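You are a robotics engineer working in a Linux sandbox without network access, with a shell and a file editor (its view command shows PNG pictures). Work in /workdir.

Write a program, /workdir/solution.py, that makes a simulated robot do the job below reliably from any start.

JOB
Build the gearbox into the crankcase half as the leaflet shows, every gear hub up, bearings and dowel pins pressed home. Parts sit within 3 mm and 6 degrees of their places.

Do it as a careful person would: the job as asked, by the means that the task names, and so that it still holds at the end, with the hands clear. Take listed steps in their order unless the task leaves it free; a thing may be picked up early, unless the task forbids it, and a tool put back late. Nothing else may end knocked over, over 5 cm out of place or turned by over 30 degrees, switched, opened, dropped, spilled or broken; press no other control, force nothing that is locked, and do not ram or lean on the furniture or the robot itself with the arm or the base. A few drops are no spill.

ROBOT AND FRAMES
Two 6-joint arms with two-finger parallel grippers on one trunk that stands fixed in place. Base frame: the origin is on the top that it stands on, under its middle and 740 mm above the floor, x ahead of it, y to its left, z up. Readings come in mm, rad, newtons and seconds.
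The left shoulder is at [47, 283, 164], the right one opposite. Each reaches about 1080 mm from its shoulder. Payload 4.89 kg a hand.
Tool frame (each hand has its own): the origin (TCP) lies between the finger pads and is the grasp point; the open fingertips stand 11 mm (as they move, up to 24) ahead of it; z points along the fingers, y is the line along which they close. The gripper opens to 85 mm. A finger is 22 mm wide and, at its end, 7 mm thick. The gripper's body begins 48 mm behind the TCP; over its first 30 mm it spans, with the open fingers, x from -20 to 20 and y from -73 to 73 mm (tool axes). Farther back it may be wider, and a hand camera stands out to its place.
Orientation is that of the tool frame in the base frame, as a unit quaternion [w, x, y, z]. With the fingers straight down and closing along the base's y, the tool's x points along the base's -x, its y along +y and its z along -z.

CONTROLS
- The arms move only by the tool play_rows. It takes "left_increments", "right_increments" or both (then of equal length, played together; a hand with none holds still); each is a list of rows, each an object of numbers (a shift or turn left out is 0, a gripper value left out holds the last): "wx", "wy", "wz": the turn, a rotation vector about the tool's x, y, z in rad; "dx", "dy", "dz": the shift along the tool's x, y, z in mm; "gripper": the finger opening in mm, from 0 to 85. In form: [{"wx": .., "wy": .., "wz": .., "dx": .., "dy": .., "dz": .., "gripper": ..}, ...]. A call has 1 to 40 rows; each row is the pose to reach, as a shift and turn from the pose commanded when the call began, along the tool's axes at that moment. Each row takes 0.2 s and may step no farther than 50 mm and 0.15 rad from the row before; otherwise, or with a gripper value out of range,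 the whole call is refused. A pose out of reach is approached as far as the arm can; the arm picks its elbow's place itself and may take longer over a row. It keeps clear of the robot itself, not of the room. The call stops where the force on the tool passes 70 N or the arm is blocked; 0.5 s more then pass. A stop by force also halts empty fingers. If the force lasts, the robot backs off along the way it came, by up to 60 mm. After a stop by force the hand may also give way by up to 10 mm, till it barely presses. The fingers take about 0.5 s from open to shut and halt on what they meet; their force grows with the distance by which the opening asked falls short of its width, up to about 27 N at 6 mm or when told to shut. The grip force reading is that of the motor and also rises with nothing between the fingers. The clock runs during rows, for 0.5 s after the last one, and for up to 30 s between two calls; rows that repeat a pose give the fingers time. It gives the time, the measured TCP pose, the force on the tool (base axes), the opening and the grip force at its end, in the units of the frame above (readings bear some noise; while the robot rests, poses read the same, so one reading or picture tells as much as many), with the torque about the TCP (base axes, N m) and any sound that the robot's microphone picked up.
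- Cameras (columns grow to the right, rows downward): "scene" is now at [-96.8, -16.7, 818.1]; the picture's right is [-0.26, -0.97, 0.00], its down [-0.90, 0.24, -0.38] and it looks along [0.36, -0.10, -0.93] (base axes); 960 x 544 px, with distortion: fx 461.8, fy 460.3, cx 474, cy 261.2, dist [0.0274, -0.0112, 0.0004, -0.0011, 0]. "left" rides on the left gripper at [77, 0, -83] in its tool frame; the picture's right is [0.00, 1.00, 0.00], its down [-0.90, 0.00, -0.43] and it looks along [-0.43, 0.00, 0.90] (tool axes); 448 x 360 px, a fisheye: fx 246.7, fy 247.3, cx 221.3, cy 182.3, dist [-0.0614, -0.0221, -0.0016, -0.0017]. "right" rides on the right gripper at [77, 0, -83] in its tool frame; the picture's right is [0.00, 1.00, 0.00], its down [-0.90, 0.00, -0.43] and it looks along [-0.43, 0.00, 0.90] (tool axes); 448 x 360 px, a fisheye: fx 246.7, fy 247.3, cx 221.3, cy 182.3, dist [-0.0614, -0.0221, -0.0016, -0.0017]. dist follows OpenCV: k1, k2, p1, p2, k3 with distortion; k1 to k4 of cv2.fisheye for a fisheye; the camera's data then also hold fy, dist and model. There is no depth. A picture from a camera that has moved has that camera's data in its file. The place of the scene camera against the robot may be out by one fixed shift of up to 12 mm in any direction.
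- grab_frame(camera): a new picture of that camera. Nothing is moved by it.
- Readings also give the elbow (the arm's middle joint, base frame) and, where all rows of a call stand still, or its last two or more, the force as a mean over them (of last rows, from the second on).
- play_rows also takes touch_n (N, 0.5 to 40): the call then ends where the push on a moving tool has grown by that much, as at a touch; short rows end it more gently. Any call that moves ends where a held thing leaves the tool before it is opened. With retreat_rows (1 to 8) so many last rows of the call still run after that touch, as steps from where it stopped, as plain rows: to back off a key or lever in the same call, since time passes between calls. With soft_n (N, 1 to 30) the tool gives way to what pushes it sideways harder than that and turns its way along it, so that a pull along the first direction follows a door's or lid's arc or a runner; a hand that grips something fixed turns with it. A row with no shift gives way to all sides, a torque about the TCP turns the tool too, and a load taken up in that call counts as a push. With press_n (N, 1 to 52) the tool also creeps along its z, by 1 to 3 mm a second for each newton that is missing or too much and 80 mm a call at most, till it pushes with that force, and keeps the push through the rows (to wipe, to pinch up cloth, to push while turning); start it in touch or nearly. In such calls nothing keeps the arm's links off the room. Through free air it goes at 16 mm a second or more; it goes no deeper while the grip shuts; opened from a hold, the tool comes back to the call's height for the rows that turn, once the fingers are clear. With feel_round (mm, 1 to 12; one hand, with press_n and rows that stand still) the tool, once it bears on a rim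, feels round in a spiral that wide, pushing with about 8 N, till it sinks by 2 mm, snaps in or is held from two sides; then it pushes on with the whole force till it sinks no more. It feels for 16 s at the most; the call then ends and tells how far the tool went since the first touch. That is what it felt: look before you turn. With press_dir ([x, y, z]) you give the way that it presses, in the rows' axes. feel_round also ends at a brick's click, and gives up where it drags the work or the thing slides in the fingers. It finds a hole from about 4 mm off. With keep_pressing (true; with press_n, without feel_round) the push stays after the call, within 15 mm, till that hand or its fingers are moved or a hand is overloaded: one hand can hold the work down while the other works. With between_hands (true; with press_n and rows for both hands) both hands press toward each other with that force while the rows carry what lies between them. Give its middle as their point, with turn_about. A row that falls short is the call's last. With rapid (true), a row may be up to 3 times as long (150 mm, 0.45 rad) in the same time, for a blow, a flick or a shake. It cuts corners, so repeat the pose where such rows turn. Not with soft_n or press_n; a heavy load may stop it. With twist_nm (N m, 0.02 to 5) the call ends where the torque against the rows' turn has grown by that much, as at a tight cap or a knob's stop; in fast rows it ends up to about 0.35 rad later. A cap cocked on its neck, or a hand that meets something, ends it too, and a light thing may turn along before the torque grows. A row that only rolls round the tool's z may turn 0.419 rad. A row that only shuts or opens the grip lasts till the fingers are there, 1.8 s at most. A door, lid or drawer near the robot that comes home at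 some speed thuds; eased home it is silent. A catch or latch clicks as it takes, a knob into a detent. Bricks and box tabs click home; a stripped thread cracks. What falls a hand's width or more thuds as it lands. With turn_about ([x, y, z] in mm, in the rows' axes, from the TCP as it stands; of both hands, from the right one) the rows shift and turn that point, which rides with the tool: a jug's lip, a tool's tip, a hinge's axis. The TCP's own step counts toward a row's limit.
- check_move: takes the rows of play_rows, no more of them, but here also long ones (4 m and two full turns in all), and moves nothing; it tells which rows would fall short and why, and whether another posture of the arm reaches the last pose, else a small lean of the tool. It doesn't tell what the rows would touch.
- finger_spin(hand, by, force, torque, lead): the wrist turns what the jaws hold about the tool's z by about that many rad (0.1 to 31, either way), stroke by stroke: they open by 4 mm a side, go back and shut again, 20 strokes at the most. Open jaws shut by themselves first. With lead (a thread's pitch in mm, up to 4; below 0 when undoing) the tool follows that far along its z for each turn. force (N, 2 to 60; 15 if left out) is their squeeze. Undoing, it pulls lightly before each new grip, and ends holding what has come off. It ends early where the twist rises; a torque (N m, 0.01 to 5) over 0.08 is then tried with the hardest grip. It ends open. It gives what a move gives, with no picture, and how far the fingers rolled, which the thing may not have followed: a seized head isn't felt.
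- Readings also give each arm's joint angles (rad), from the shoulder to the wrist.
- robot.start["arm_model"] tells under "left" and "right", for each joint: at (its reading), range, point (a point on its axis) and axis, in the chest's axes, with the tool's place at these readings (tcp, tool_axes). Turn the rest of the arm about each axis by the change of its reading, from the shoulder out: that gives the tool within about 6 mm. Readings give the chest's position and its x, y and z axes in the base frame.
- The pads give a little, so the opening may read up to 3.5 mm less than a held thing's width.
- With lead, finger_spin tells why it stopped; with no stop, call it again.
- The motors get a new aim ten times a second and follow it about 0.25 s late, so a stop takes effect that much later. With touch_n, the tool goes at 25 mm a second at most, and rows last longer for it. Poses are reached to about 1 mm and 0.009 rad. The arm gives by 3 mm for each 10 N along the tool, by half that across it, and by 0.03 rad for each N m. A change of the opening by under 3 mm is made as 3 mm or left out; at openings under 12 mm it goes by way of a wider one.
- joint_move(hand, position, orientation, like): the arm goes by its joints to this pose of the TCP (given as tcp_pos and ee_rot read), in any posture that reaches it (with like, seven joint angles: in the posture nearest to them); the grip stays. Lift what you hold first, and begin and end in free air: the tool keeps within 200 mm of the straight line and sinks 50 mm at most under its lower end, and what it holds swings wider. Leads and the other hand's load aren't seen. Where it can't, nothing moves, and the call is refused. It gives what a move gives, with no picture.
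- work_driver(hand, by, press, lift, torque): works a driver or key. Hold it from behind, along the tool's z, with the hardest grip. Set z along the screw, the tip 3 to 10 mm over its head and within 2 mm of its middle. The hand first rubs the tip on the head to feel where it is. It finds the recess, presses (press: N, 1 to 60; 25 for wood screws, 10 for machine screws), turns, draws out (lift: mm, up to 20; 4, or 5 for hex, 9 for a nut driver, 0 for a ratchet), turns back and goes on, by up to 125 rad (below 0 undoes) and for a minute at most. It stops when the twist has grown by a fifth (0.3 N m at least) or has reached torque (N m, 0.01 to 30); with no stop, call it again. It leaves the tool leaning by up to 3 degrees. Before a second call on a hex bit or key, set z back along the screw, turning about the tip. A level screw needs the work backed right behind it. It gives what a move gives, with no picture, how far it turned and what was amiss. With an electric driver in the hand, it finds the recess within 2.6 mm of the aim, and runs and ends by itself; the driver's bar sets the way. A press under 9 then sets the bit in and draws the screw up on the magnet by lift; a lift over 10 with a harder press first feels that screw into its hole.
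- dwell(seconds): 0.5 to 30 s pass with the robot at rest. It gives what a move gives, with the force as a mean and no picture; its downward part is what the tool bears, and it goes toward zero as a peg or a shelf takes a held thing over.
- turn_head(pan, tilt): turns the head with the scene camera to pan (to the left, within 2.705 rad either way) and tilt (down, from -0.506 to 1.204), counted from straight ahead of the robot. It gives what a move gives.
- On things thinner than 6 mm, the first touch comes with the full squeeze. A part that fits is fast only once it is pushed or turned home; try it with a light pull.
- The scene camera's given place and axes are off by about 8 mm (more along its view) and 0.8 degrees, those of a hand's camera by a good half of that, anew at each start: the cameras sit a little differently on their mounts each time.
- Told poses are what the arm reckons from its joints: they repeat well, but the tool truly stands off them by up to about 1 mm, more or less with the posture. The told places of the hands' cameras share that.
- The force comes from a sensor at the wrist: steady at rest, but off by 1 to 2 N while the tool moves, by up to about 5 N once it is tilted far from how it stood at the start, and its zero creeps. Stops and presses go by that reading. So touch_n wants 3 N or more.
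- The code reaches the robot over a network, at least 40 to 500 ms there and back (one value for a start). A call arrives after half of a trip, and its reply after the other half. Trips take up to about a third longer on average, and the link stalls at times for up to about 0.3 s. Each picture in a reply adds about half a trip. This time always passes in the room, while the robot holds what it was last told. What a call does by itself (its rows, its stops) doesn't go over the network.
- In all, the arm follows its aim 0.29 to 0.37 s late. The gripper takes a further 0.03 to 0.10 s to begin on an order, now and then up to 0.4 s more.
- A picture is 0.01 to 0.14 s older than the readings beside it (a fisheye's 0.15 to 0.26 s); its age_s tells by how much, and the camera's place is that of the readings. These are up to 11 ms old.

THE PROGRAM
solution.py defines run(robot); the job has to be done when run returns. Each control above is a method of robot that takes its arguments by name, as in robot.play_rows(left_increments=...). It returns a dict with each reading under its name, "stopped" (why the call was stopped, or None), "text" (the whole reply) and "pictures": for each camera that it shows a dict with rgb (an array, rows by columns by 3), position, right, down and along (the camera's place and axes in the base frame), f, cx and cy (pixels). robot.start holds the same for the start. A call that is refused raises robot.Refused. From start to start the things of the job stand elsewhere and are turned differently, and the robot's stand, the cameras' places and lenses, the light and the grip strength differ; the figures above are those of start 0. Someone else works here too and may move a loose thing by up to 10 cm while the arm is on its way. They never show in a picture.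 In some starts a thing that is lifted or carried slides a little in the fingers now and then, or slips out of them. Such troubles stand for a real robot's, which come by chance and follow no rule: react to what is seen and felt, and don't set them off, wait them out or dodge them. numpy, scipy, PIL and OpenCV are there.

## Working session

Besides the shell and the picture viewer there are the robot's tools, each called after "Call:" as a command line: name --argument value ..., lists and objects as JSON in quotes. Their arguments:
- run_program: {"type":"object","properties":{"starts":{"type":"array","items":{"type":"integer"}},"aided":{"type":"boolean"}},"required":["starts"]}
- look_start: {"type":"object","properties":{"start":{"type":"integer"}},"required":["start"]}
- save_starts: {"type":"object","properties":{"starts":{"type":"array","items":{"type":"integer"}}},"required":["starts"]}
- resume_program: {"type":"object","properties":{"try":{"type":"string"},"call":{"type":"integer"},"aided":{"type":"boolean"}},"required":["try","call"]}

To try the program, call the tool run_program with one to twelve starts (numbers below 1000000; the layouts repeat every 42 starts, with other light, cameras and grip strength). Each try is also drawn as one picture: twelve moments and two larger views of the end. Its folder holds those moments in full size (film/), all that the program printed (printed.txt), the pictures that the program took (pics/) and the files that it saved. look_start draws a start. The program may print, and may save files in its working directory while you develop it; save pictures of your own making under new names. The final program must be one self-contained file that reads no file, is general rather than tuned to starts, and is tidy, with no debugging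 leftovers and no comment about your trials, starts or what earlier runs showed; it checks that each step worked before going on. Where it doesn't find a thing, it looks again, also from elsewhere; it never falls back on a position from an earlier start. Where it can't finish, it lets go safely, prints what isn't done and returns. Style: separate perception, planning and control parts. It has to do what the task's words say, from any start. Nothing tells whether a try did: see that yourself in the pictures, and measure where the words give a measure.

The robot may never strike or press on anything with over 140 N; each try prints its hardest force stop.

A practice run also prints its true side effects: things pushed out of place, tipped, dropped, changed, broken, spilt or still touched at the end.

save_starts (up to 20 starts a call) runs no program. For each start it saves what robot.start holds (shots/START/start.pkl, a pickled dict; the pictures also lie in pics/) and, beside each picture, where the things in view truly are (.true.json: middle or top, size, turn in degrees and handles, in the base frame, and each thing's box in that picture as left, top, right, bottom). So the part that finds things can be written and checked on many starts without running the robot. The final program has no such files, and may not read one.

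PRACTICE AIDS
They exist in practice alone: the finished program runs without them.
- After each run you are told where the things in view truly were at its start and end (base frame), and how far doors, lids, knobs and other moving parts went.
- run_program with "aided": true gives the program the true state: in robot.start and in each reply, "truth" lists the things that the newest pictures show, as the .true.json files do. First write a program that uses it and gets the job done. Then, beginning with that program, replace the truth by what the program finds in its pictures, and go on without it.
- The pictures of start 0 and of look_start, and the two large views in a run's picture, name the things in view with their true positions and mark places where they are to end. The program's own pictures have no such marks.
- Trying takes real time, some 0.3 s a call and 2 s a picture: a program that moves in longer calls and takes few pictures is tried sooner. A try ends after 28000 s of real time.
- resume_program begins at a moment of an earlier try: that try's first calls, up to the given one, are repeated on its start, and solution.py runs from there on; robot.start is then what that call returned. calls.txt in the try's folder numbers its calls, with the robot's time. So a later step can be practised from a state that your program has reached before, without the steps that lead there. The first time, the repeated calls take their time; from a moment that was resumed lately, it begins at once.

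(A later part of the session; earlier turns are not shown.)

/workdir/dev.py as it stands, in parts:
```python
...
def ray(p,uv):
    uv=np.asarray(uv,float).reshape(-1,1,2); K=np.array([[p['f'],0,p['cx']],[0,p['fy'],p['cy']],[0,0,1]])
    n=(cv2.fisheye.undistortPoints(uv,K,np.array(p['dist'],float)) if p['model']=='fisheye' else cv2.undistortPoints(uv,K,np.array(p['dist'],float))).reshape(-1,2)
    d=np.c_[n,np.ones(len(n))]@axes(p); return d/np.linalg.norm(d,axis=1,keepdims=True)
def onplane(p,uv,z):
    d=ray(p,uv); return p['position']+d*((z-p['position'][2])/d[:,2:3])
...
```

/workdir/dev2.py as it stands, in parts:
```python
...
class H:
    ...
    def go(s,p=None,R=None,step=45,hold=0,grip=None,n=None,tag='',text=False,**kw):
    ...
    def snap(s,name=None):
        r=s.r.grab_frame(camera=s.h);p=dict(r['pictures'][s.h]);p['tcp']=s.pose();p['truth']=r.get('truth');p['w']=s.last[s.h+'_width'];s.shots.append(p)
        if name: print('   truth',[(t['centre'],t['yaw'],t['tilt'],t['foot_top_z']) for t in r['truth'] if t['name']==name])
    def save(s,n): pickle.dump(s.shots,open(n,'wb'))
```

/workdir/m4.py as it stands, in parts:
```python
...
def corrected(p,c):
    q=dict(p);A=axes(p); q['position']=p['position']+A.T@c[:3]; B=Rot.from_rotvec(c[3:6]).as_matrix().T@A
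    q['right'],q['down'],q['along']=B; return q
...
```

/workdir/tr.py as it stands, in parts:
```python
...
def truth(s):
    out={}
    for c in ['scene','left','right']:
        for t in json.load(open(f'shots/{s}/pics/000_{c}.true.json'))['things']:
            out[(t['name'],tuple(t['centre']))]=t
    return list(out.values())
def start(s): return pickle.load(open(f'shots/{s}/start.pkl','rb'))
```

```bash
cd /workdir; d=$(ls -d runs/* | tail -1); grep -v '^ \[' $d/printed.txt | sed 's/(left hand): the force on the tool changed by as much as was asked.*/TOUCH/' | cut -c1-320
```

```text
grip [ 122.2 -187.1   39.2] err [ 0.2 -0.1  0.1] [2. 1. 0.] F [0.1, 0.2, -0.4] M [0.01, 0.02, -0.01] w 0.0 17.8 t 15.0  {'stops so far': '1, the hardest at 70 N'}
journal [154.2 -68.7 131. ] err [ 0.7 -0.1  3.2] [0. 3. 1.] F [-0.4, 0.2, 0.8] M [-0.03, -0.07, 0.01] w 0.0 17.9 t 22.5 stopped in row 3 TOUCH
FEEL [154.9 -68.8 134.2] err [ 0.3  0.7 -0.1] [  2.   4. -20.] F [-2.3, 2.4, 7.0] M [0.06, 0.09, 0.02] w 0.0 17.4 t 40.1  {'the left tool went since the first touch': [0.6, 0.7, 0.0], 'stops so far': '1, the hardest at 70 N'}
   truth [([48.0, -183.0, 9.0], -45.0, 0, [0.0, 17.0])]
   truth [([48.0, -183.0, 9.0], -45.0, 0, [0.0, 17.0])]
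grip [327.  195.   35.3] err [-4.3  2.7 -1.1] [-2. -3. 14.] F [-1.0, 0.0, 2.1] M [-0.01, -0.04, -0.02] w 22.0 27.0 t 51.2  {'stops so far': '1, the hardest at 70 N'}
journal [154.7 -16.3 131.3] err [-0.6 -0.8 11. ] [-2. -3. 14.] F [-0.4, -0.1, 0.2] M [-0.01, -0.06, -0.02] w 22.0 26.6 t 59.1 stopped in row 2 TOUCH
FEEL [154.1 -17.1 142.3] err [ -0.7   4.6 -53.7] [ 13. -16.   3.] F [-0.4, 0.0, -0.8] M [0.02, -0.06, -0.01] w 22.0 26.5 t 70.3  {'the left tool went since the first touch': [-0.8, 4.7, -53.6], 'stops so far': '1, the hardest at 70 N'}
   truth [([155.0, -16.0, 63.0], 175.0, 1, [54.0, 72.0])]
   truth [([155.0, -16.0, 35.0], 177.0, 0, [26.0, 43.0])]
grip [372.  306.   35.3] err [-2.3  1.4  0.5] [4. 2. 4.] F [-0.9, -0.3, 0.3] M [0.03, -0.07, -0.03] w 21.6 26.6 t 82.0  {'stops so far': '1, the hardest at 70 N'}
journal [154.7 -16.3 131.3] err [0.1 0.8 0.6] [5. 4. 4.] F [-0.1, 0.6, -1.8] M [0.03, -0.03, -0.02] w 21.6 26.4 t 90.5  {'stops so far': '1, the hardest at 70 N'}
FEEL [154.7 -16.3 131.3] err [-0.5  1.7 -8.2] [5. 4. 4.] F [0.8, -0.3, -2.3] M [-0.02, 0.0, -0.01] w 21.6 27.0 t 94.1 stopped in row 3 (left hand): it sank and bears again, or is held from two sides; the commanded pose is now the measured one {'the left tool went since the first touch': [-0.2, 0.6, -5.6], 'stops so far
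   truth [([155.0, -16.0, 96.0], -78.0, 6, [84.0, 107.0])]
   truth [([155.0, -16.0, 52.0], -78.0, 0, [43.0, 60.0])]
grip [ 271. -326.   35.] err [-29.5  77.9   0. ] [  1.  -2. 175.] F [0.2, 0.2, 0.0] M [-0.02, 0.01, -0.03] w 0.0 15.7 t 105.2  {'stops so far': '1, the hardest at 70 N'}
journal [154.2 -68.7 131. ] err [-72.2  53.   -0.2] [  3.  -0. 175.] F [-0.5, 0.1, -0.1] M [0.02, -0.06, -0.01] w 0.0 15.1 t 113.4  {'stops so far': '1, the hardest at 70 N'}
FEEL [154.2 -68.7 131. ] err [-72.3  53.8 -80.3] [  3.  -0. 175.] F [0.0, 0.2, 0.1] M [0.01, 0.01, 0.0] w 0.0 15.3 t 126.5  {'stops so far': '1, the hardest at 70 N'}
   truth [([271.0, -326.0, 9.0], 36.0, 0, [0.0, 17.0])]
   truth [([271.0, -326.0, 9.0], 36.0, 0, [0.0, 17.0])]
grip [340.8  55.9  29.4] err [-0.2 -0.   0.3] [ 1. -3.  3.] F [0.5, 0.4, 0.5] M [-0.03, 0.0, 0.0] w 17.2 26.7 t 138.2  {'stops so far': '1, the hardest at 70 N'}
   truth [([180.0, -55.0, 119.0], -152.0, 0, [110.0, 127.0])]
rail [200.6 -43.1 125.4] err [-0.2 -0.1  0.6] [-4.  2. -1.] F [-0.1, 0.4, -0.4] M [-0.04, -0.03, -0.02] w 17.2 26.6 t 145.9  {'stops so far': '1, the hardest at 70 N'}
   truth [([180.0, -55.0, 104.0], -152.0, 0, [96.0, 113.0])]
FEEL [200.6 -43.1 125.4] err [  1.5   1.6 -53.9] [-24.  47.  -6.] F [0.8, 0.3, 1.7] M [0.1, -0.2, -0.02] w 17.2 26.9 t 156.3  {'the left tool went since the first touch': [1.1, 1.2, -51.1], 'stops so far': '1, the hardest at 70 N'}
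   truth [([180.0, -53.0, 51.0], -152.0, 3, [41.0, 61.0])]
   truth [([180.0, -53.0, 33.0], -153.0, 3, [23.0, 43.0])]
grip [349.  -59.   24.2] err [-0.4  0.4 -0.6] [-3. -0.  3.] F [-0.2, 0.3, 0.0] M [-0.01, 0.0, 0.0] w 39.6 27.0 t 167.7  {'stops so far': '1, the hardest at 70 N'}
   truth [([154.0, -68.0, 116.0], 113.0, 0, [110.0, 122.0])]
bearing [154.2 -68.7 118.2] err [ 0.4  0.6 13.6] [-3. -0.  3.] F [0.8, 0.4, -0.6] M [0.0, -0.03, -0.01] w 39.6 26.7 t 175.4 stopped in row 3 TOUCH
   truth [([154.0, -69.0, 114.0], 113.0, 1, [108.0, 121.0])]
FEEL [154.6 -68.1 131.8] err [  0.5   0.2 -12.1] [ 1.  1. -0.] F [-0.3, 0.8, 0.3] M [-0.01, -0.03, -0.03] w 39.6 26.9 t 182.3 stopped in row 3 (left hand): it sank and bears again, or is held from two sides; the commanded pose is now the measured one {'the left tool went since the first touch': [0.4, -0.3, -4.7], 'stop
   truth [([155.0, -68.0, 102.0], 112.0, 0, [96.0, 109.0])]
press 15 [155.1 -67.9 119.7] err [ 0.1 -0.1 -1.4] [-6. -0.  0.] F [-2.8, 1.8, 14.1] M [0.0, 0.09, 0.01] w 39.6 26.4 t 185.0  {'stops so far': '1, the hardest at 70 N'}
   truth [([155.0, -68.0, 102.0], 111.0, 0, [96.0, 108.0])]
press 22 [155.2 -68.  118.3] err [ 0.1  0.  -2.7] [0. 0. 0.] F [-3.8, 2.9, 21.5] M [0.05, 0.03, -0.01] w 38.8 27.0 t 187.7  {'stops so far': '1, the hardest at 70 N'}
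   truth [([155.0, -68.0, 102.0], 106.0, 0, [96.0, 108.0])]
press 30 [155.3 -68.  115.6] err [-0.3 -0.3 -8.6] [-1.  1. -0.] F [-3.5, 2.2, 20.0] M [-0.02, 0.08, 0.07] w 38.4 26.9 t 190.3  {'heard': 'snap', 'stops so far': '1, the hardest at 70 N'}
   truth [([155.0, -68.0, 101.0], 105.0, 0, [95.0, 107.0])]
press 40 [155.  -68.3 107. ] err [ -0.2  -0.9 -17.3] [ 0. -0. -1.] F [-3.3, 2.4, 19.7] M [-0.09, 0.08, -0.02] w 38.8 25.5 t 192.9  {'stops so far': '1, the hardest at 70 N'}
   truth [([155.0, -68.0, 101.0], 105.0, 0, [95.0, 107.0])]
   truth [([155.0, -68.0, 101.0], 105.0, 0, [95.0, 107.0])]
   truth [([155.0, -68.0, 101.0], 105.0, 0, [95.0, 107.0])]
```

```bash
cd /workdir; d=$(ls -d runs/* | tail -1); head -7 $d/printed.txt | cut -c1-400; grep -n 'out of reach' $d/printed.txt | cut -c1-400; python3 -c "
import pickle,cv2,numpy as np
S=pickle.load(open('$d/g.pkl','rb')); D=pickle.load(open('$d/drum.pkl','rb'))
b=lambda s:np.clip(s['rgb'][...,::-1]*1.5,0,255).astype(np.uint8)
a=[b(S[i]) for i in (3,6,7,12,13,16)]+[cv2.resize(b(s)[90:270,112:336],(448,360),interpolation=cv2.INTER_CUBIC) for s in D]
cv2.imwrite('v/a.png',np.vstack([np.hstack(a[:4]),np.hstack(a[4:])]))
"
```

```text
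 [ 450. -400.  350.] err [-0.6  0.1  0. ] [ 4. -4.  0.] F [0.2, -0.1, 0.1] M [0.04, 0.03, -0.01] w 85.2 0.0 t 1.7  
 [ 200. -800.  350.] err [ 0.1 -0.4  0.7] [-5. -4.  4.] F [-0.3, -0.2, 0.6] M [0.06, -0.05, 0.0] w 85.2 0.1 t 5.2  
 [300. 244. 300.] err [-0.3 -0.2 -0.2] [ 0. -2.  0.] F [0.1, 0.5, 0.0] M [-0.04, 0.03, -0.04] w 85.2 0.1 t 7.3  
 [ 122. -187.  170.] err [-0.6  0.3 -0.8] [-2. -1. -2.] F [0.3, 0.3, -0.1] M [-0.02, 0.05, -0.02] w 40.8 0.1 t 11.3  
 [ 122. -187.   35.] err [ 0.2 -0.1  4.2] [ 6. -1.  1.] F [0.0, 0.2, -0.4] M [-0.01, 0.0, -0.01] w 40.8 0.0 t 13.4 stopped in row 5 (left hand): the force on the tool passed its limit at 70 N (the readings are from after the stop); the commanded pose is now the mea {'stops so far': '1, the hardest at 70 N'}
grip [ 122.2 -187.1   39.2] err [ 0.2 -0.1  0.1] [2. 1. 0.] F [0.1, 0.2, -0.4] M [0.01, 0.02, -0.01] w 0.0 17.8 t 15.0  {'stops so far': '1, the hardest at 70 N'}
 [ 122. -187.  170.] err [0.  0.6 0.7] [0. 0. 0.] F [-0.3, -0.1, -0.4] M [0.02, -0.03, -0.03] w 0.0 17.8 t 16.9  {'stops so far': '1, the hardest at 70 N'}
40: [ 271. -326.  170.] err [-29.1  77.7   0.4] [  3.  -0. 172.] F [0.1, 0.4, 0.1] M [-0.04, 0.01, -0.01] w 41.2 0.1 t 101.5  {'left hand out of reach, approached as far as the arm can': 'row 7 (row 7: the arm would meet the other arm; short by 42.0 mm and 0.087 rad)', 'stops so far': '1, the hardest at 70 N'}
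```

View /workdir/v/a.png

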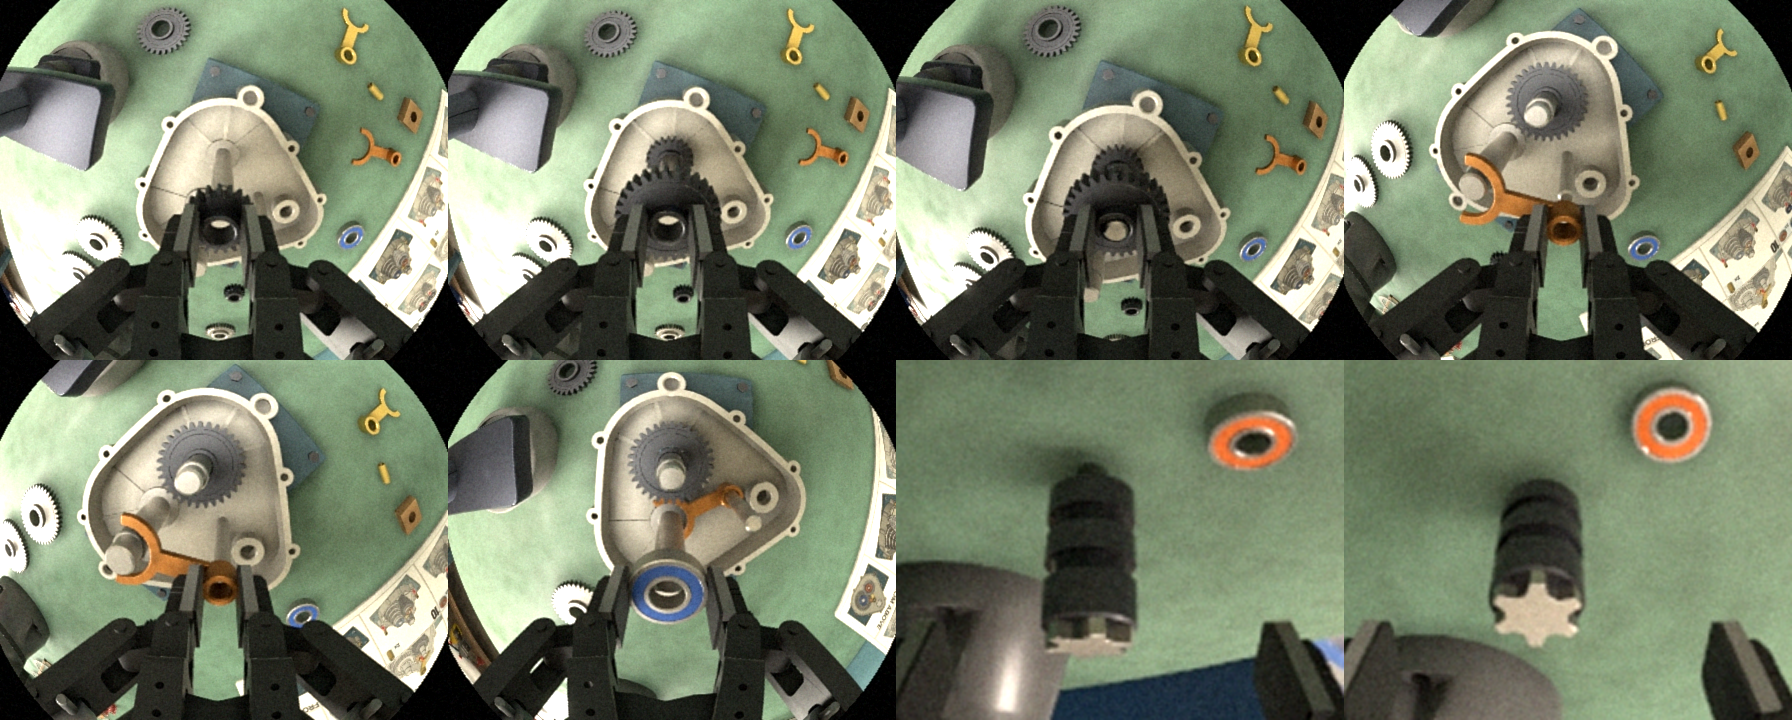

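```bash
cd /workdir
d=runs/011_start0; ls $d/film; python3 - <<'E'
from dev import *; from tr import *
import glob
f=sorted(glob.glob('runs/011_start0/film/*.png'))
a=[cv2.imread(x) for x in (f[1],f[-2])]
cv2.imwrite('v/a.png',np.hstack(a))
# table edges/wall from scene pictures
for s,pts in [(0,[(36,194),(240,163),(640,62),(0,300),(560,505),(950,378)]),(6,[(166,117),(400,125),(800,140),(5,470)]),(1,[(330,85),(195,187),(410,440),(760,265)]),(2,[(300,95),(10,310),(800,195),(430,500)])]:
    p=start(s)['pictures']['scene']; print(s,onplane(p,pts,0)[:,:2].round().tolist(),[t['centre'] for t in truth(s) if 'leaflet' in t['name']])
E
```

```text
00_0s.png
01_11s.png
02_40s.png
03_51s.png
04_70s.png
05_88s.png
06_101s.png
07_126s.png
08_142s.png
09_166s.png
10_197s.png
11_221s.png
0 [[587.0, 705.0], [561.0, 311.0], [605.0, -598.0], [370.0, 749.0], [-210.0, -126.0], [-194.0, -834.0]] [[502.0, -7.0, 133.0]]
6 [[638.0, 761.0], [652.0, 223.0], [664.0, -680.0], [-105.0, 752.0]] [[540.0, -33.0, 133.0]]
1 [[554.0, 1210.0], [-18.0, 1149.0], [-133.0, 185.0], [728.0, -258.0]] []
2 [[645.0, 699.0], [-46.0, 975.0], [674.0, -520.0], [-132.0, 83.0]] [[597.0, 166.0, 133.0]]
```

View /workdir/v/a.png

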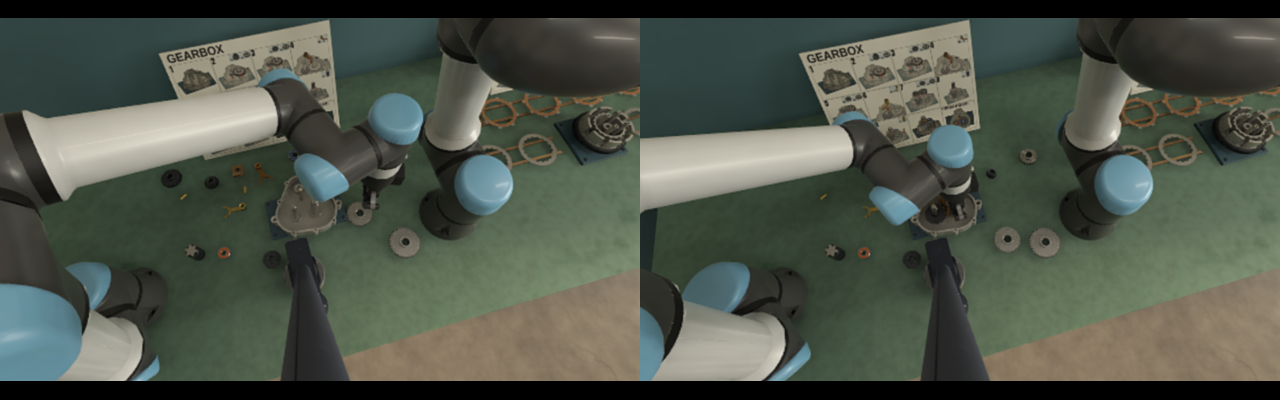

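```bash
cd /workdir; cat > solution.py <<'E'
import sys; sys.path.insert(0,'/workdir')
from dev2 import *
def run(robot):
    D=np.pi/180; a=H(robot,'left'); n='large silver gear'
    a.snap(n)
    for z in (120,80,55,35):
        a.go([122,-187,z],step=5,touch_n=4); a.snap(n)
    a.go(grip=0,hold=1); a.snap(n)
    a.save('g.pkl')
E
python3 - <<'E'
from dev import *; from tr import *
from m4 import corrected,c
S=pickle.load(open('runs/007_start0/mast.pkl','rb')); Q=[corrected(p,c) for p in S[:8]]+S[8:]
def tri(obs):
    A=np.zeros((3,3));b=np.zeros(3)
    for p,uv in obs:
        d=ray(p,uv)[0];M=np.eye(3)-np.outer(d,d);A+=M;b+=M@p['position']
    return np.linalg.solve(A,b)
k=960/597
print('far front top corner',tri([(Q[10],((1428-1194)*k,(950-720)*k)),(Q[6],(1063-896,467-360)),(Q[5],(608-448,492-360))]))
for z in (200,250):
  print(z,'0',onplane(Q[10],[((1727-1194)*k,(1027-720)*k)],z).round())
  for s,pts in [(1,[(188,235),(85,140)]),(3,[(258,765-544),(125,648-544)]),(4,[(1103-960,868-544)]),(2,[(1030-960,430)])]:
    print(z,s,onplane(start(s)['pictures']['scene'],pts,z).round().tolist(),[t['centre'] for t in truth(s) if 'leaflet' in t['name']])
E
```

```text
Counter({"row #: the arm would meet the robot's body": 191, 'row #: the arm would meet the other arm': 60, 'every row is in reach': 9})
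far front top corner [-953.0040581   332.77632851  226.4807786 ]
200 0 [[-264.  841.  200.]]
200 1 [[-119.0, 776.0, 200.0], [-115.0, 1230.0, 200.0]] []
200 3 [[-114.0, 604.0, 200.0], [-121.0, 1098.0, 200.0]] [[642.0, 202.0, 133.0]]
200 4 [[-97.0, 602.0, 200.0]] [[645.0, 199.0, 133.0]]
200 2 [[-174.0, 546.0, 200.0]] [[597.0, 166.0, 133.0]]
250 0 [[-263.  784.  250.]]
250 1 [[-118.0, 718.0, 250.0], [-113.0, 1136.0, 250.0]] []
250 3 [[-114.0, 559.0, 250.0], [-120.0, 1013.0, 250.0]] [[642.0, 202.0, 133.0]]
250 4 [[-97.0, 556.0, 250.0]] [[645.0, 199.0, 133.0]]
250 2 [[-167.0, 504.0, 250.0]] [[597.0, 166.0, 133.0]]
```

Call:
resume_program --try "011_start0" --call 4 --aided true

```text
start 0: the program ran to its end; ended at 27 s after 11 calls; force stops 0; side effects: none; picture: runs/012_start0/film.png
truly, at the start (base frame, mm): smallest black gear middle [245.0, -202.0, 9.0], turned 96.0 degrees; largest silver gear middle [14.0, -277.0, 9.0], turned -99.0 degrees; small black gear middle [327.0, 195.0, 9.0], turned 175.0 degrees; large silver gear middle [122.0, -187.0, 9.0], turned -46.0 degrees; large black gear middle [64.0, 73.0, 9.0], turned 165.0 degrees; small silver gear middle [221.0, -470.0, 9.0], turned 125.0 degrees; largest black gear middle [372.0, 306.0, 9.0], turned -77.0 degrees; smallest silver gear middle [271.0, -326.0, 9.0], turned 36.0 degrees; wide shift fork middle [317.0, 50.0, 8.0], turned -166.0 degrees; narrow shift fork middle [228.0, 144.0, 8.0], turned 90.0 degrees; shift drum middle [125.0, 252.0, 35.0], turned 169.0 degrees; small ball bearing middle [114.0, 191.0, 5.0], turned -64.0 degrees; large ball bearing middle [349.0, -59.0, 6.0], turned 113.0 degrees; dowel pin middle [304.0, 279.0, 5.0], turned 36.0 degrees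; dowel pin middle [278.0, 108.0, 5.0], turned 79.0 degrees; gearbox leaflet middle [502.0, -7.0, 133.0], turned -90.0 degrees
truly, at the end (base frame, mm): smallest black gear middle [245.0, -202.0, 9.0], turned 96.0 degrees; largest silver gear middle [14.0, -277.0, 9.0], turned -99.0 degrees; small black gear middle [327.0, 195.0, 9.0], turned 175.0 degrees; large silver gear middle [48.0, -183.0, 9.0], turned -46.0 degrees; large black gear middle [64.0, 73.0, 9.0], turned 165.0 degrees; small silver gear middle [221.0, -470.0, 9.0], turned 125.0 degrees; largest black gear middle [372.0, 306.0, 9.0], turned -77.0 degrees; smallest silver gear middle [271.0, -326.0, 9.0], turned 36.0 degrees; wide shift fork middle [317.0, 50.0, 8.0], turned -166.0 degrees; narrow shift fork middle [228.0, 144.0, 8.0], turned 90.0 degrees; shift drum middle [125.0, 252.0, 35.0], turned 169.0 degrees; small ball bearing middle [114.0, 191.0, 5.0], turned -64.0 degrees; dowel pin middle [304.0, 279.0, 5.0], turned 36.0 degrees; dowel pin middle [278.0, 108.0, 5.0], turned 79.0 degrees; bright steel plate middle [173.0, -755.0, 10.0], turned 111.0 degrees; cork clutch plate middle [323.0, -856.0, 11.0], turned 118.0 degrees
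   truth [([122.0, -187.0, 9.0], -46.0, 0, [0.0, 17.0])]
 [ 122. -187.  120.] err [ 0.5 -0.4  0.6] [-0.  0.  3.] F [-0.1, 0.2, 0.1] M [-0.01, -0.01, -0.01] w 40.8 0.1 t 14.9  
   truth [([122.0, -187.0, 9.0], -46.0, 0, [0.0, 17.0])]
 [ 122. -187.   80.] err [ 0.6 -0.9  0.9] [-3.  0.  3.] F [0.2, -0.2, 0.3] M [0.08, 0.03, 0.0] w 40.8 0.1 t 18.4  
   truth [([48.0, -183.0, 9.0], -46.0, 0, [0.0, 17.0])]
 [ 122. -187.   55.] err [ 0.7 -0.5  0.7] [-3.  0.  3.] F [-0.1, 0.0, -0.1] M [0.0, 0.0, -0.01] w 40.8 0.0 t 21.3  
   truth [([48.0, -183.0, 9.0], -46.0, 0, [0.0, 17.0])]
 [ 122. -187.   35.] err [1.  0.  1.1] [-3.  0.  3.] F [0.2, 0.3, 0.1] M [-0.04, 0.0, -0.02] w 40.8 0.0 t 24.1  
   truth [([48.0, -183.0, 9.0], -46.0, 0, [0.0, 17.0])]
 [ 122. -187.   35.] err [1.  0.  1.2] [-3.  0.  3.] F [0.0, -0.2, 0.0] M [0.04, -0.03, -0.01] w 0.0 17.4 t 26.3  
   truth [([48.0, -183.0, 9.0], -46.0, 0, [0.0, 17.0])]
```

```bash
cd /workdir; ls -la; cat dev.py; cat dev2.py; cat kin0.py
```

```text
total 96
drwxr-xr-x  9 agent agent 4096 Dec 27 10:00 .
drwxr-xr-x 22 root  root  4096 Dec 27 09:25 ..
drwxr-xr-x  2 agent agent 4096 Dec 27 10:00 __pycache__
-rw-r--r--  1 agent agent  446 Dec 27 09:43 ba.pkl
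-rw-r--r--  1 agent agent 2534 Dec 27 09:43 ba.py
-rw-r--r--  1 agent agent 3771 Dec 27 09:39 dev.py
-rw-r--r--  1 agent agent 1820 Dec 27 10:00 dev2.py
-rw-r--r--  1 agent agent 1627 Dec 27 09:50 kin0.py
-rw-r--r--  1 agent agent  556 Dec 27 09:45 lay.py
-rw-r--r--  1 agent agent 1462 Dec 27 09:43 m1.py
-rw-r--r--  1 agent agent 2081 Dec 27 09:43 m2.py
-rw-r--r--  1 agent agent 1411 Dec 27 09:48 m3.py
-rw-r--r--  1 agent agent 1271 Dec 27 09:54 m4.py
-rw-r--r--  1 agent agent 3262 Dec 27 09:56 m5.py
-rw-r--r--  1 agent agent  425 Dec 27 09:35 mont.py
drwxr-xr-x  2 agent agent 4096 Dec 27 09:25 pics
drwxr-xr-x 11 agent agent 4096 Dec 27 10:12 runs
drwxr-xr-x 46 agent agent 4096 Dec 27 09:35 shots
-rw-r--r--  1 agent agent  288 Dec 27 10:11 solution.py
drwxr-xr-x  2 agent agent 4096 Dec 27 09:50 src
drwxr-xr-x  3 agent agent 4096 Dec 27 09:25 start0
-rw-r--r--  1 agent agent  324 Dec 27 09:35 tr.py
drwxr-xr-x  2 agent agent 4096 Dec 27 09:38 v
import numpy as np, cv2, pickle, json
from scipy.spatial.transform import Rotation as Rot, Slerp
DOWN=np.diag([-1.,1,-1])
def rz(a): return Rot.from_rotvec([0,0,a]).as_matrix()
def ry(a): return Rot.from_rotvec([0,a,0]).as_matrix()
def rx(a): return Rot.from_rotvec([a,0,0]).as_matrix()
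def q2R(q): return Rot.from_quat([q[1],q[2],q[3],q[0]]).as_matrix()
def R2q(R):
    q=Rot.from_matrix(R).as_quat(); return [float(q[3]),float(q[0]),float(q[1]),float(q[2])]
class Dev:
    def __init__(s,robot):
        s.r=robot; s.last=robot.start; s.shots=[]
    def pose(s,h): return np.array(s.last[h+'_tcp_pos']),q2R(s.last[h+'_ee_rot'])
    def rows(s,h,p,R,step=45,rstep=.14,grip=None):
        p0,R0=s.pose(h); d=R0.T@(np.array(p,float)-p0); w=Rot.from_matrix(R0.T@R).as_rotvec()
        n=int(max(1,np.ceil(np.linalg.norm(d)/step),np.ceil(np.linalg.norm(w)/rstep)))
        out=[]
        for i in range(1,n+1):
            f=i/n; r=dict(dx=d[0]*f,dy=d[1]*f,dz=d[2]*f,wx=w[0]*f,wy=w[1]*f,wz=w[2]*f)
            if grip is not None: r['gripper']=grip
            out.append({k:float(v) for k,v in r.items()})
        return out
    def move(s,h,p,R,step=45,grip=None,hold=1,quiet=False,**kw):
        rows=s.rows(h,p,R,step,grip=grip); rows+= [rows[-1]]*hold
        s.last=s.r.play_rows(**{h+'_increments':rows},**kw)
        pp,RR=s.pose(h)
        if not quiet: print('move',h,np.round(p,1),'->',pp,'rot err %.4f'%np.linalg.norm(Rot.from_matrix(RR.T@R).as_rotvec()),s.last['stopped'],'t',s.last['time'],'F',s.last[h+'_force'],'w',s.last[h+'_width'],list(s.last['pictures']))
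        return s.last
    def snap(s,c):
        r=s.r.grab_frame(camera=c); p=dict(r['pictures'][c]); p['cam']=c
        if c!='scene': p['tcp']=s.pose(c)
        p['truth']=r.get('truth'); s.shots.append(p); return r
    def save(s,n): pickle.dump(s.shots,open(n,'wb'))
    def campose(s,h,eye,target,up=(0,0,1)):
        "tool pose so that the hand camera sits at eye and looks at target; picture's down is along up"
        a=np.array(target,float)-eye; a/=np.linalg.norm(a)
        dn=np.array(up,float); dn-=a*(dn@a); dn/=np.linalg.norm(dn); rt=np.cross(dn,a)
        C=np.array([[0,1,0],[-.9026,0,-.4305],[-.4305,0,.9026]]).T
        R=np.array([rt,dn,a]).T@C.T
        U,_,V=np.linalg.svd(R);R=U@V
        return np.array(eye,float)-R@[77,0,-83],R
def axes(p): 
    M=np.array([p['right'],p['down'],p['along']],float); U,_,V=np.linalg.svd(M); return U@V
def project(p,X):
    X=np.asarray(X,float); c=(X-p['position'])@axes(p).T; k=p['dist']
    if p['model']=='fisheye':
        r=np.hypot(c[...,0],c[...,1])+1e-9; t=np.arctan2(r,c[...,2]); t2=t*t
        s=t*(1+t2*(k[0]+t2*(k[1]+t2*(k[2]+t2*k[3]))))/r; x,y=c[...,0]*s,c[...,1]*s
    else:
        a,b=c[...,0]/c[...,2],c[...,1]/c[...,2]; r2=a*a+b*b; g=1+r2*(k[0]+r2*(k[1]+r2*k[4]))
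        x=a*g+2*k[2]*a*b+k[3]*(r2+2*a*a); y=b*g+k[2]*(r2+2*b*b)+2*k[3]*a*b
    return np.stack([p['f']*x+p['cx'],p['fy']*y+p['cy']],-1)
def ray(p,uv):
    uv=np.asarray(uv,float).reshape(-1,1,2); K=np.array([[p['f'],0,p['cx']],[0,p['fy'],p['cy']],[0,0,1]])
    n=(cv2.fisheye.undistortPoints(uv,K,np.array(p['dist'],float)) if p['model']=='fisheye' else cv2.undistortPoints(uv,K,np.array(p['dist'],float))).reshape(-1,2)
    d=np.c_[n,np.ones(len(n))]@axes(p); return d/np.linalg.norm(d,axis=1,keepdims=True)
def onplane(p,uv,z):
    d=ray(p,uv); return p['position']+d*((z-p['position'][2])/d[:,2:3])
def ortho(p,c,half,res,z):
    hx,hy=(half,half) if np.isscalar(half) else half
    xs=c[0]+hx-np.arange(int(2*hx/res)+1)*res; ys=c[1]+hy-np.arange(int(2*hy/res)+1)*res
    X,Y=np.meshgrid(xs,ys,indexing='ij'); uv=project(p,np.stack([X,Y,X*0+z],-1)).astype(np.float32)
    return cv2.remap(p['rgb'],uv[...,0],uv[...,1],cv2.INTER_CUBIC)[...,::-1].copy()
from dev import *
def tip(w): return 11+np.sqrt(57.5**2-(37-(85.4-w)/2)**2)-44
class H:
    "tracks the commanded pose"
    def __init__(s,robot,h):
        s.r=robot;s.h=h;s.last=robot.start;s.p,s.R=s.pose();s.shots=[]
    def pose(s): return np.array(s.last[s.h+'_tcp_pos']),q2R(s.last[s.h+'_ee_rot'])
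    def go(s,p=None,R=None,step=45,hold=0,grip=None,n=None,tag='',text=False,**kw):
        p=s.p if p is None else np.array(p,float);R=s.R if R is None else R
        d=s.R.T@(p-s.p);w=Rot.from_matrix(s.R.T@R).as_rotvec()
        n=n or int(max(1,np.ceil(np.linalg.norm(d)/step),np.ceil(np.linalg.norm(w)/.14)))
        rows=[{k:float(v) for k,v in zip(['dx','dy','dz','wx','wy','wz'],np.r_[d,w]*i/n)} for i in range(1,n+1)]
        rows+=[dict(rows[-1])]*hold
        if grip is not None:
            for r in rows:r['gripper']=float(grip)
        L=s.last=s.r.play_rows(**{s.h+'_increments':rows},**kw);pp,RR=s.pose();h=s.h
        print(tag,np.round(p,1),'err',(pp-p).round(1),(Rot.from_matrix(RR@R.T).as_rotvec()*1000).round(),'F',L[h+'_force'],'M',L[h+'_moment'],'w',L[h+'_width'],L[h+'_grip_force'],'t',L['time'],(L['stopped'] or '')[:150],{k:v for k,v in L.items() if not any(k.startswith(a) for a in ('left_','right_','chest','head','truth','pict','text','time','stopped','left j','right j'))} or '')
        if text: print(L['text'])
        s.p,s.R=p,R
        if L['stopped'] or 'press_n' in kw or 'soft_n' in kw: s.p,s.R=pp,RR
        return L
    def snap(s,name=None):
        r=s.r.grab_frame(camera=s.h);p=dict(r['pictures'][s.h]);p['tcp']=s.pose();p['truth']=r.get('truth');p['w']=s.last[s.h+'_width'];s.shots.append(p)
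        if name: print('   truth',[(t['centre'],t['yaw'],t['tilt'],t['foot_top_z']) for t in r['truth'] if t['name']==name])
    def save(s,n): pickle.dump(s.shots,open(n,'wb'))
import numpy as np
DOWN=np.diag([-1.,1,-1]); MIR=np.diag([1.,-1,1]); BASE=np.array([60.,420,164])
LO=np.array([-2.967,-1.658,.035,-1.152,-2.967,-3.054]);HI=np.array([2.967,1.955,2.862,4.765,2.967,3.054])
def rot(axis,a):
    a=np.asarray(a,float);c,s=np.cos(a),np.sin(a);R=np.zeros(a.shape+(3,3));i,j=(axis+1)%3,(axis+2)%3
    R[...,axis,axis]=1;R[...,i,i]=c;R[...,j,j]=c;R[...,i,j]=-s;R[...,j,i]=s;return R
def chain(h,q):
    q=np.asarray(q,float);R1=rot(2,-q[...,0]);er,et=R1[...,0],R1[...,1];z=np.array([0,0,1.])
    d=lambda a:np.sin(a)[...,None]*er+np.cos(a)[...,None]*z
    ph=q[...,1]+q[...,2]-q[...,3];up,fo,a6=d(q[...,1]),d(q[...,1]+q[...,2]),d(ph+np.pi/2)
    E=BASE+425*up-7*et;W1=E+392*fo;W2=W1-127*et;W3=W2+100*a6
    R=R1@rot(1,ph)@rot(0,q[...,4]-np.pi/2)@rot(2,q[...,5])@DOWN
    o=dict(B=BASE+0*E,et=et,up=up,fo=fo,a6=a6,E=E,W1=W1,W2=W2,W3=W3,p=W3+242*R[...,2])
    if h=='right': o={k:v@MIR for k,v in o.items()};R=MIR@R@MIR
    o['R']=R;return o
def ik(h,p,R):
    p=np.asarray(p,float)
    if h=='right':p=p@MIR;R=MIR@R@MIR
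    d=p-242*R[...,2]-BASE;r=np.sqrt(d[...,0]**2+d[...,1]**2-134**2);q1=-np.arctan2(d[...,1],d[...,0])-np.arctan2(134,r)
    q1=(q1+np.pi)%(2*np.pi)-np.pi
    N=rot(2,q1)@R@DOWN;be=-np.arcsin(np.clip(N[...,1,2],-1,1));ph=np.arctan2(N[...,0,2],N[...,2,2]);q7=np.arctan2(N[...,1,0],N[...,1,1])
    a,b=r-100*np.cos(ph),d[...,2]+100*np.sin(ph);q4=np.arccos((a*a+b*b-425**2-392**2)/(2*425*392))
    q2=np.arctan2(a,b)-np.arctan2(392*np.sin(q4),425+392*np.cos(q4))
    return np.stack([q1,q2,q4,q2+q4-ph,be+np.pi/2,q7],-1)
def jq(r,h): return np.array(r[h+'_joint angles'])[[0,1,3,4,5,6]]
```

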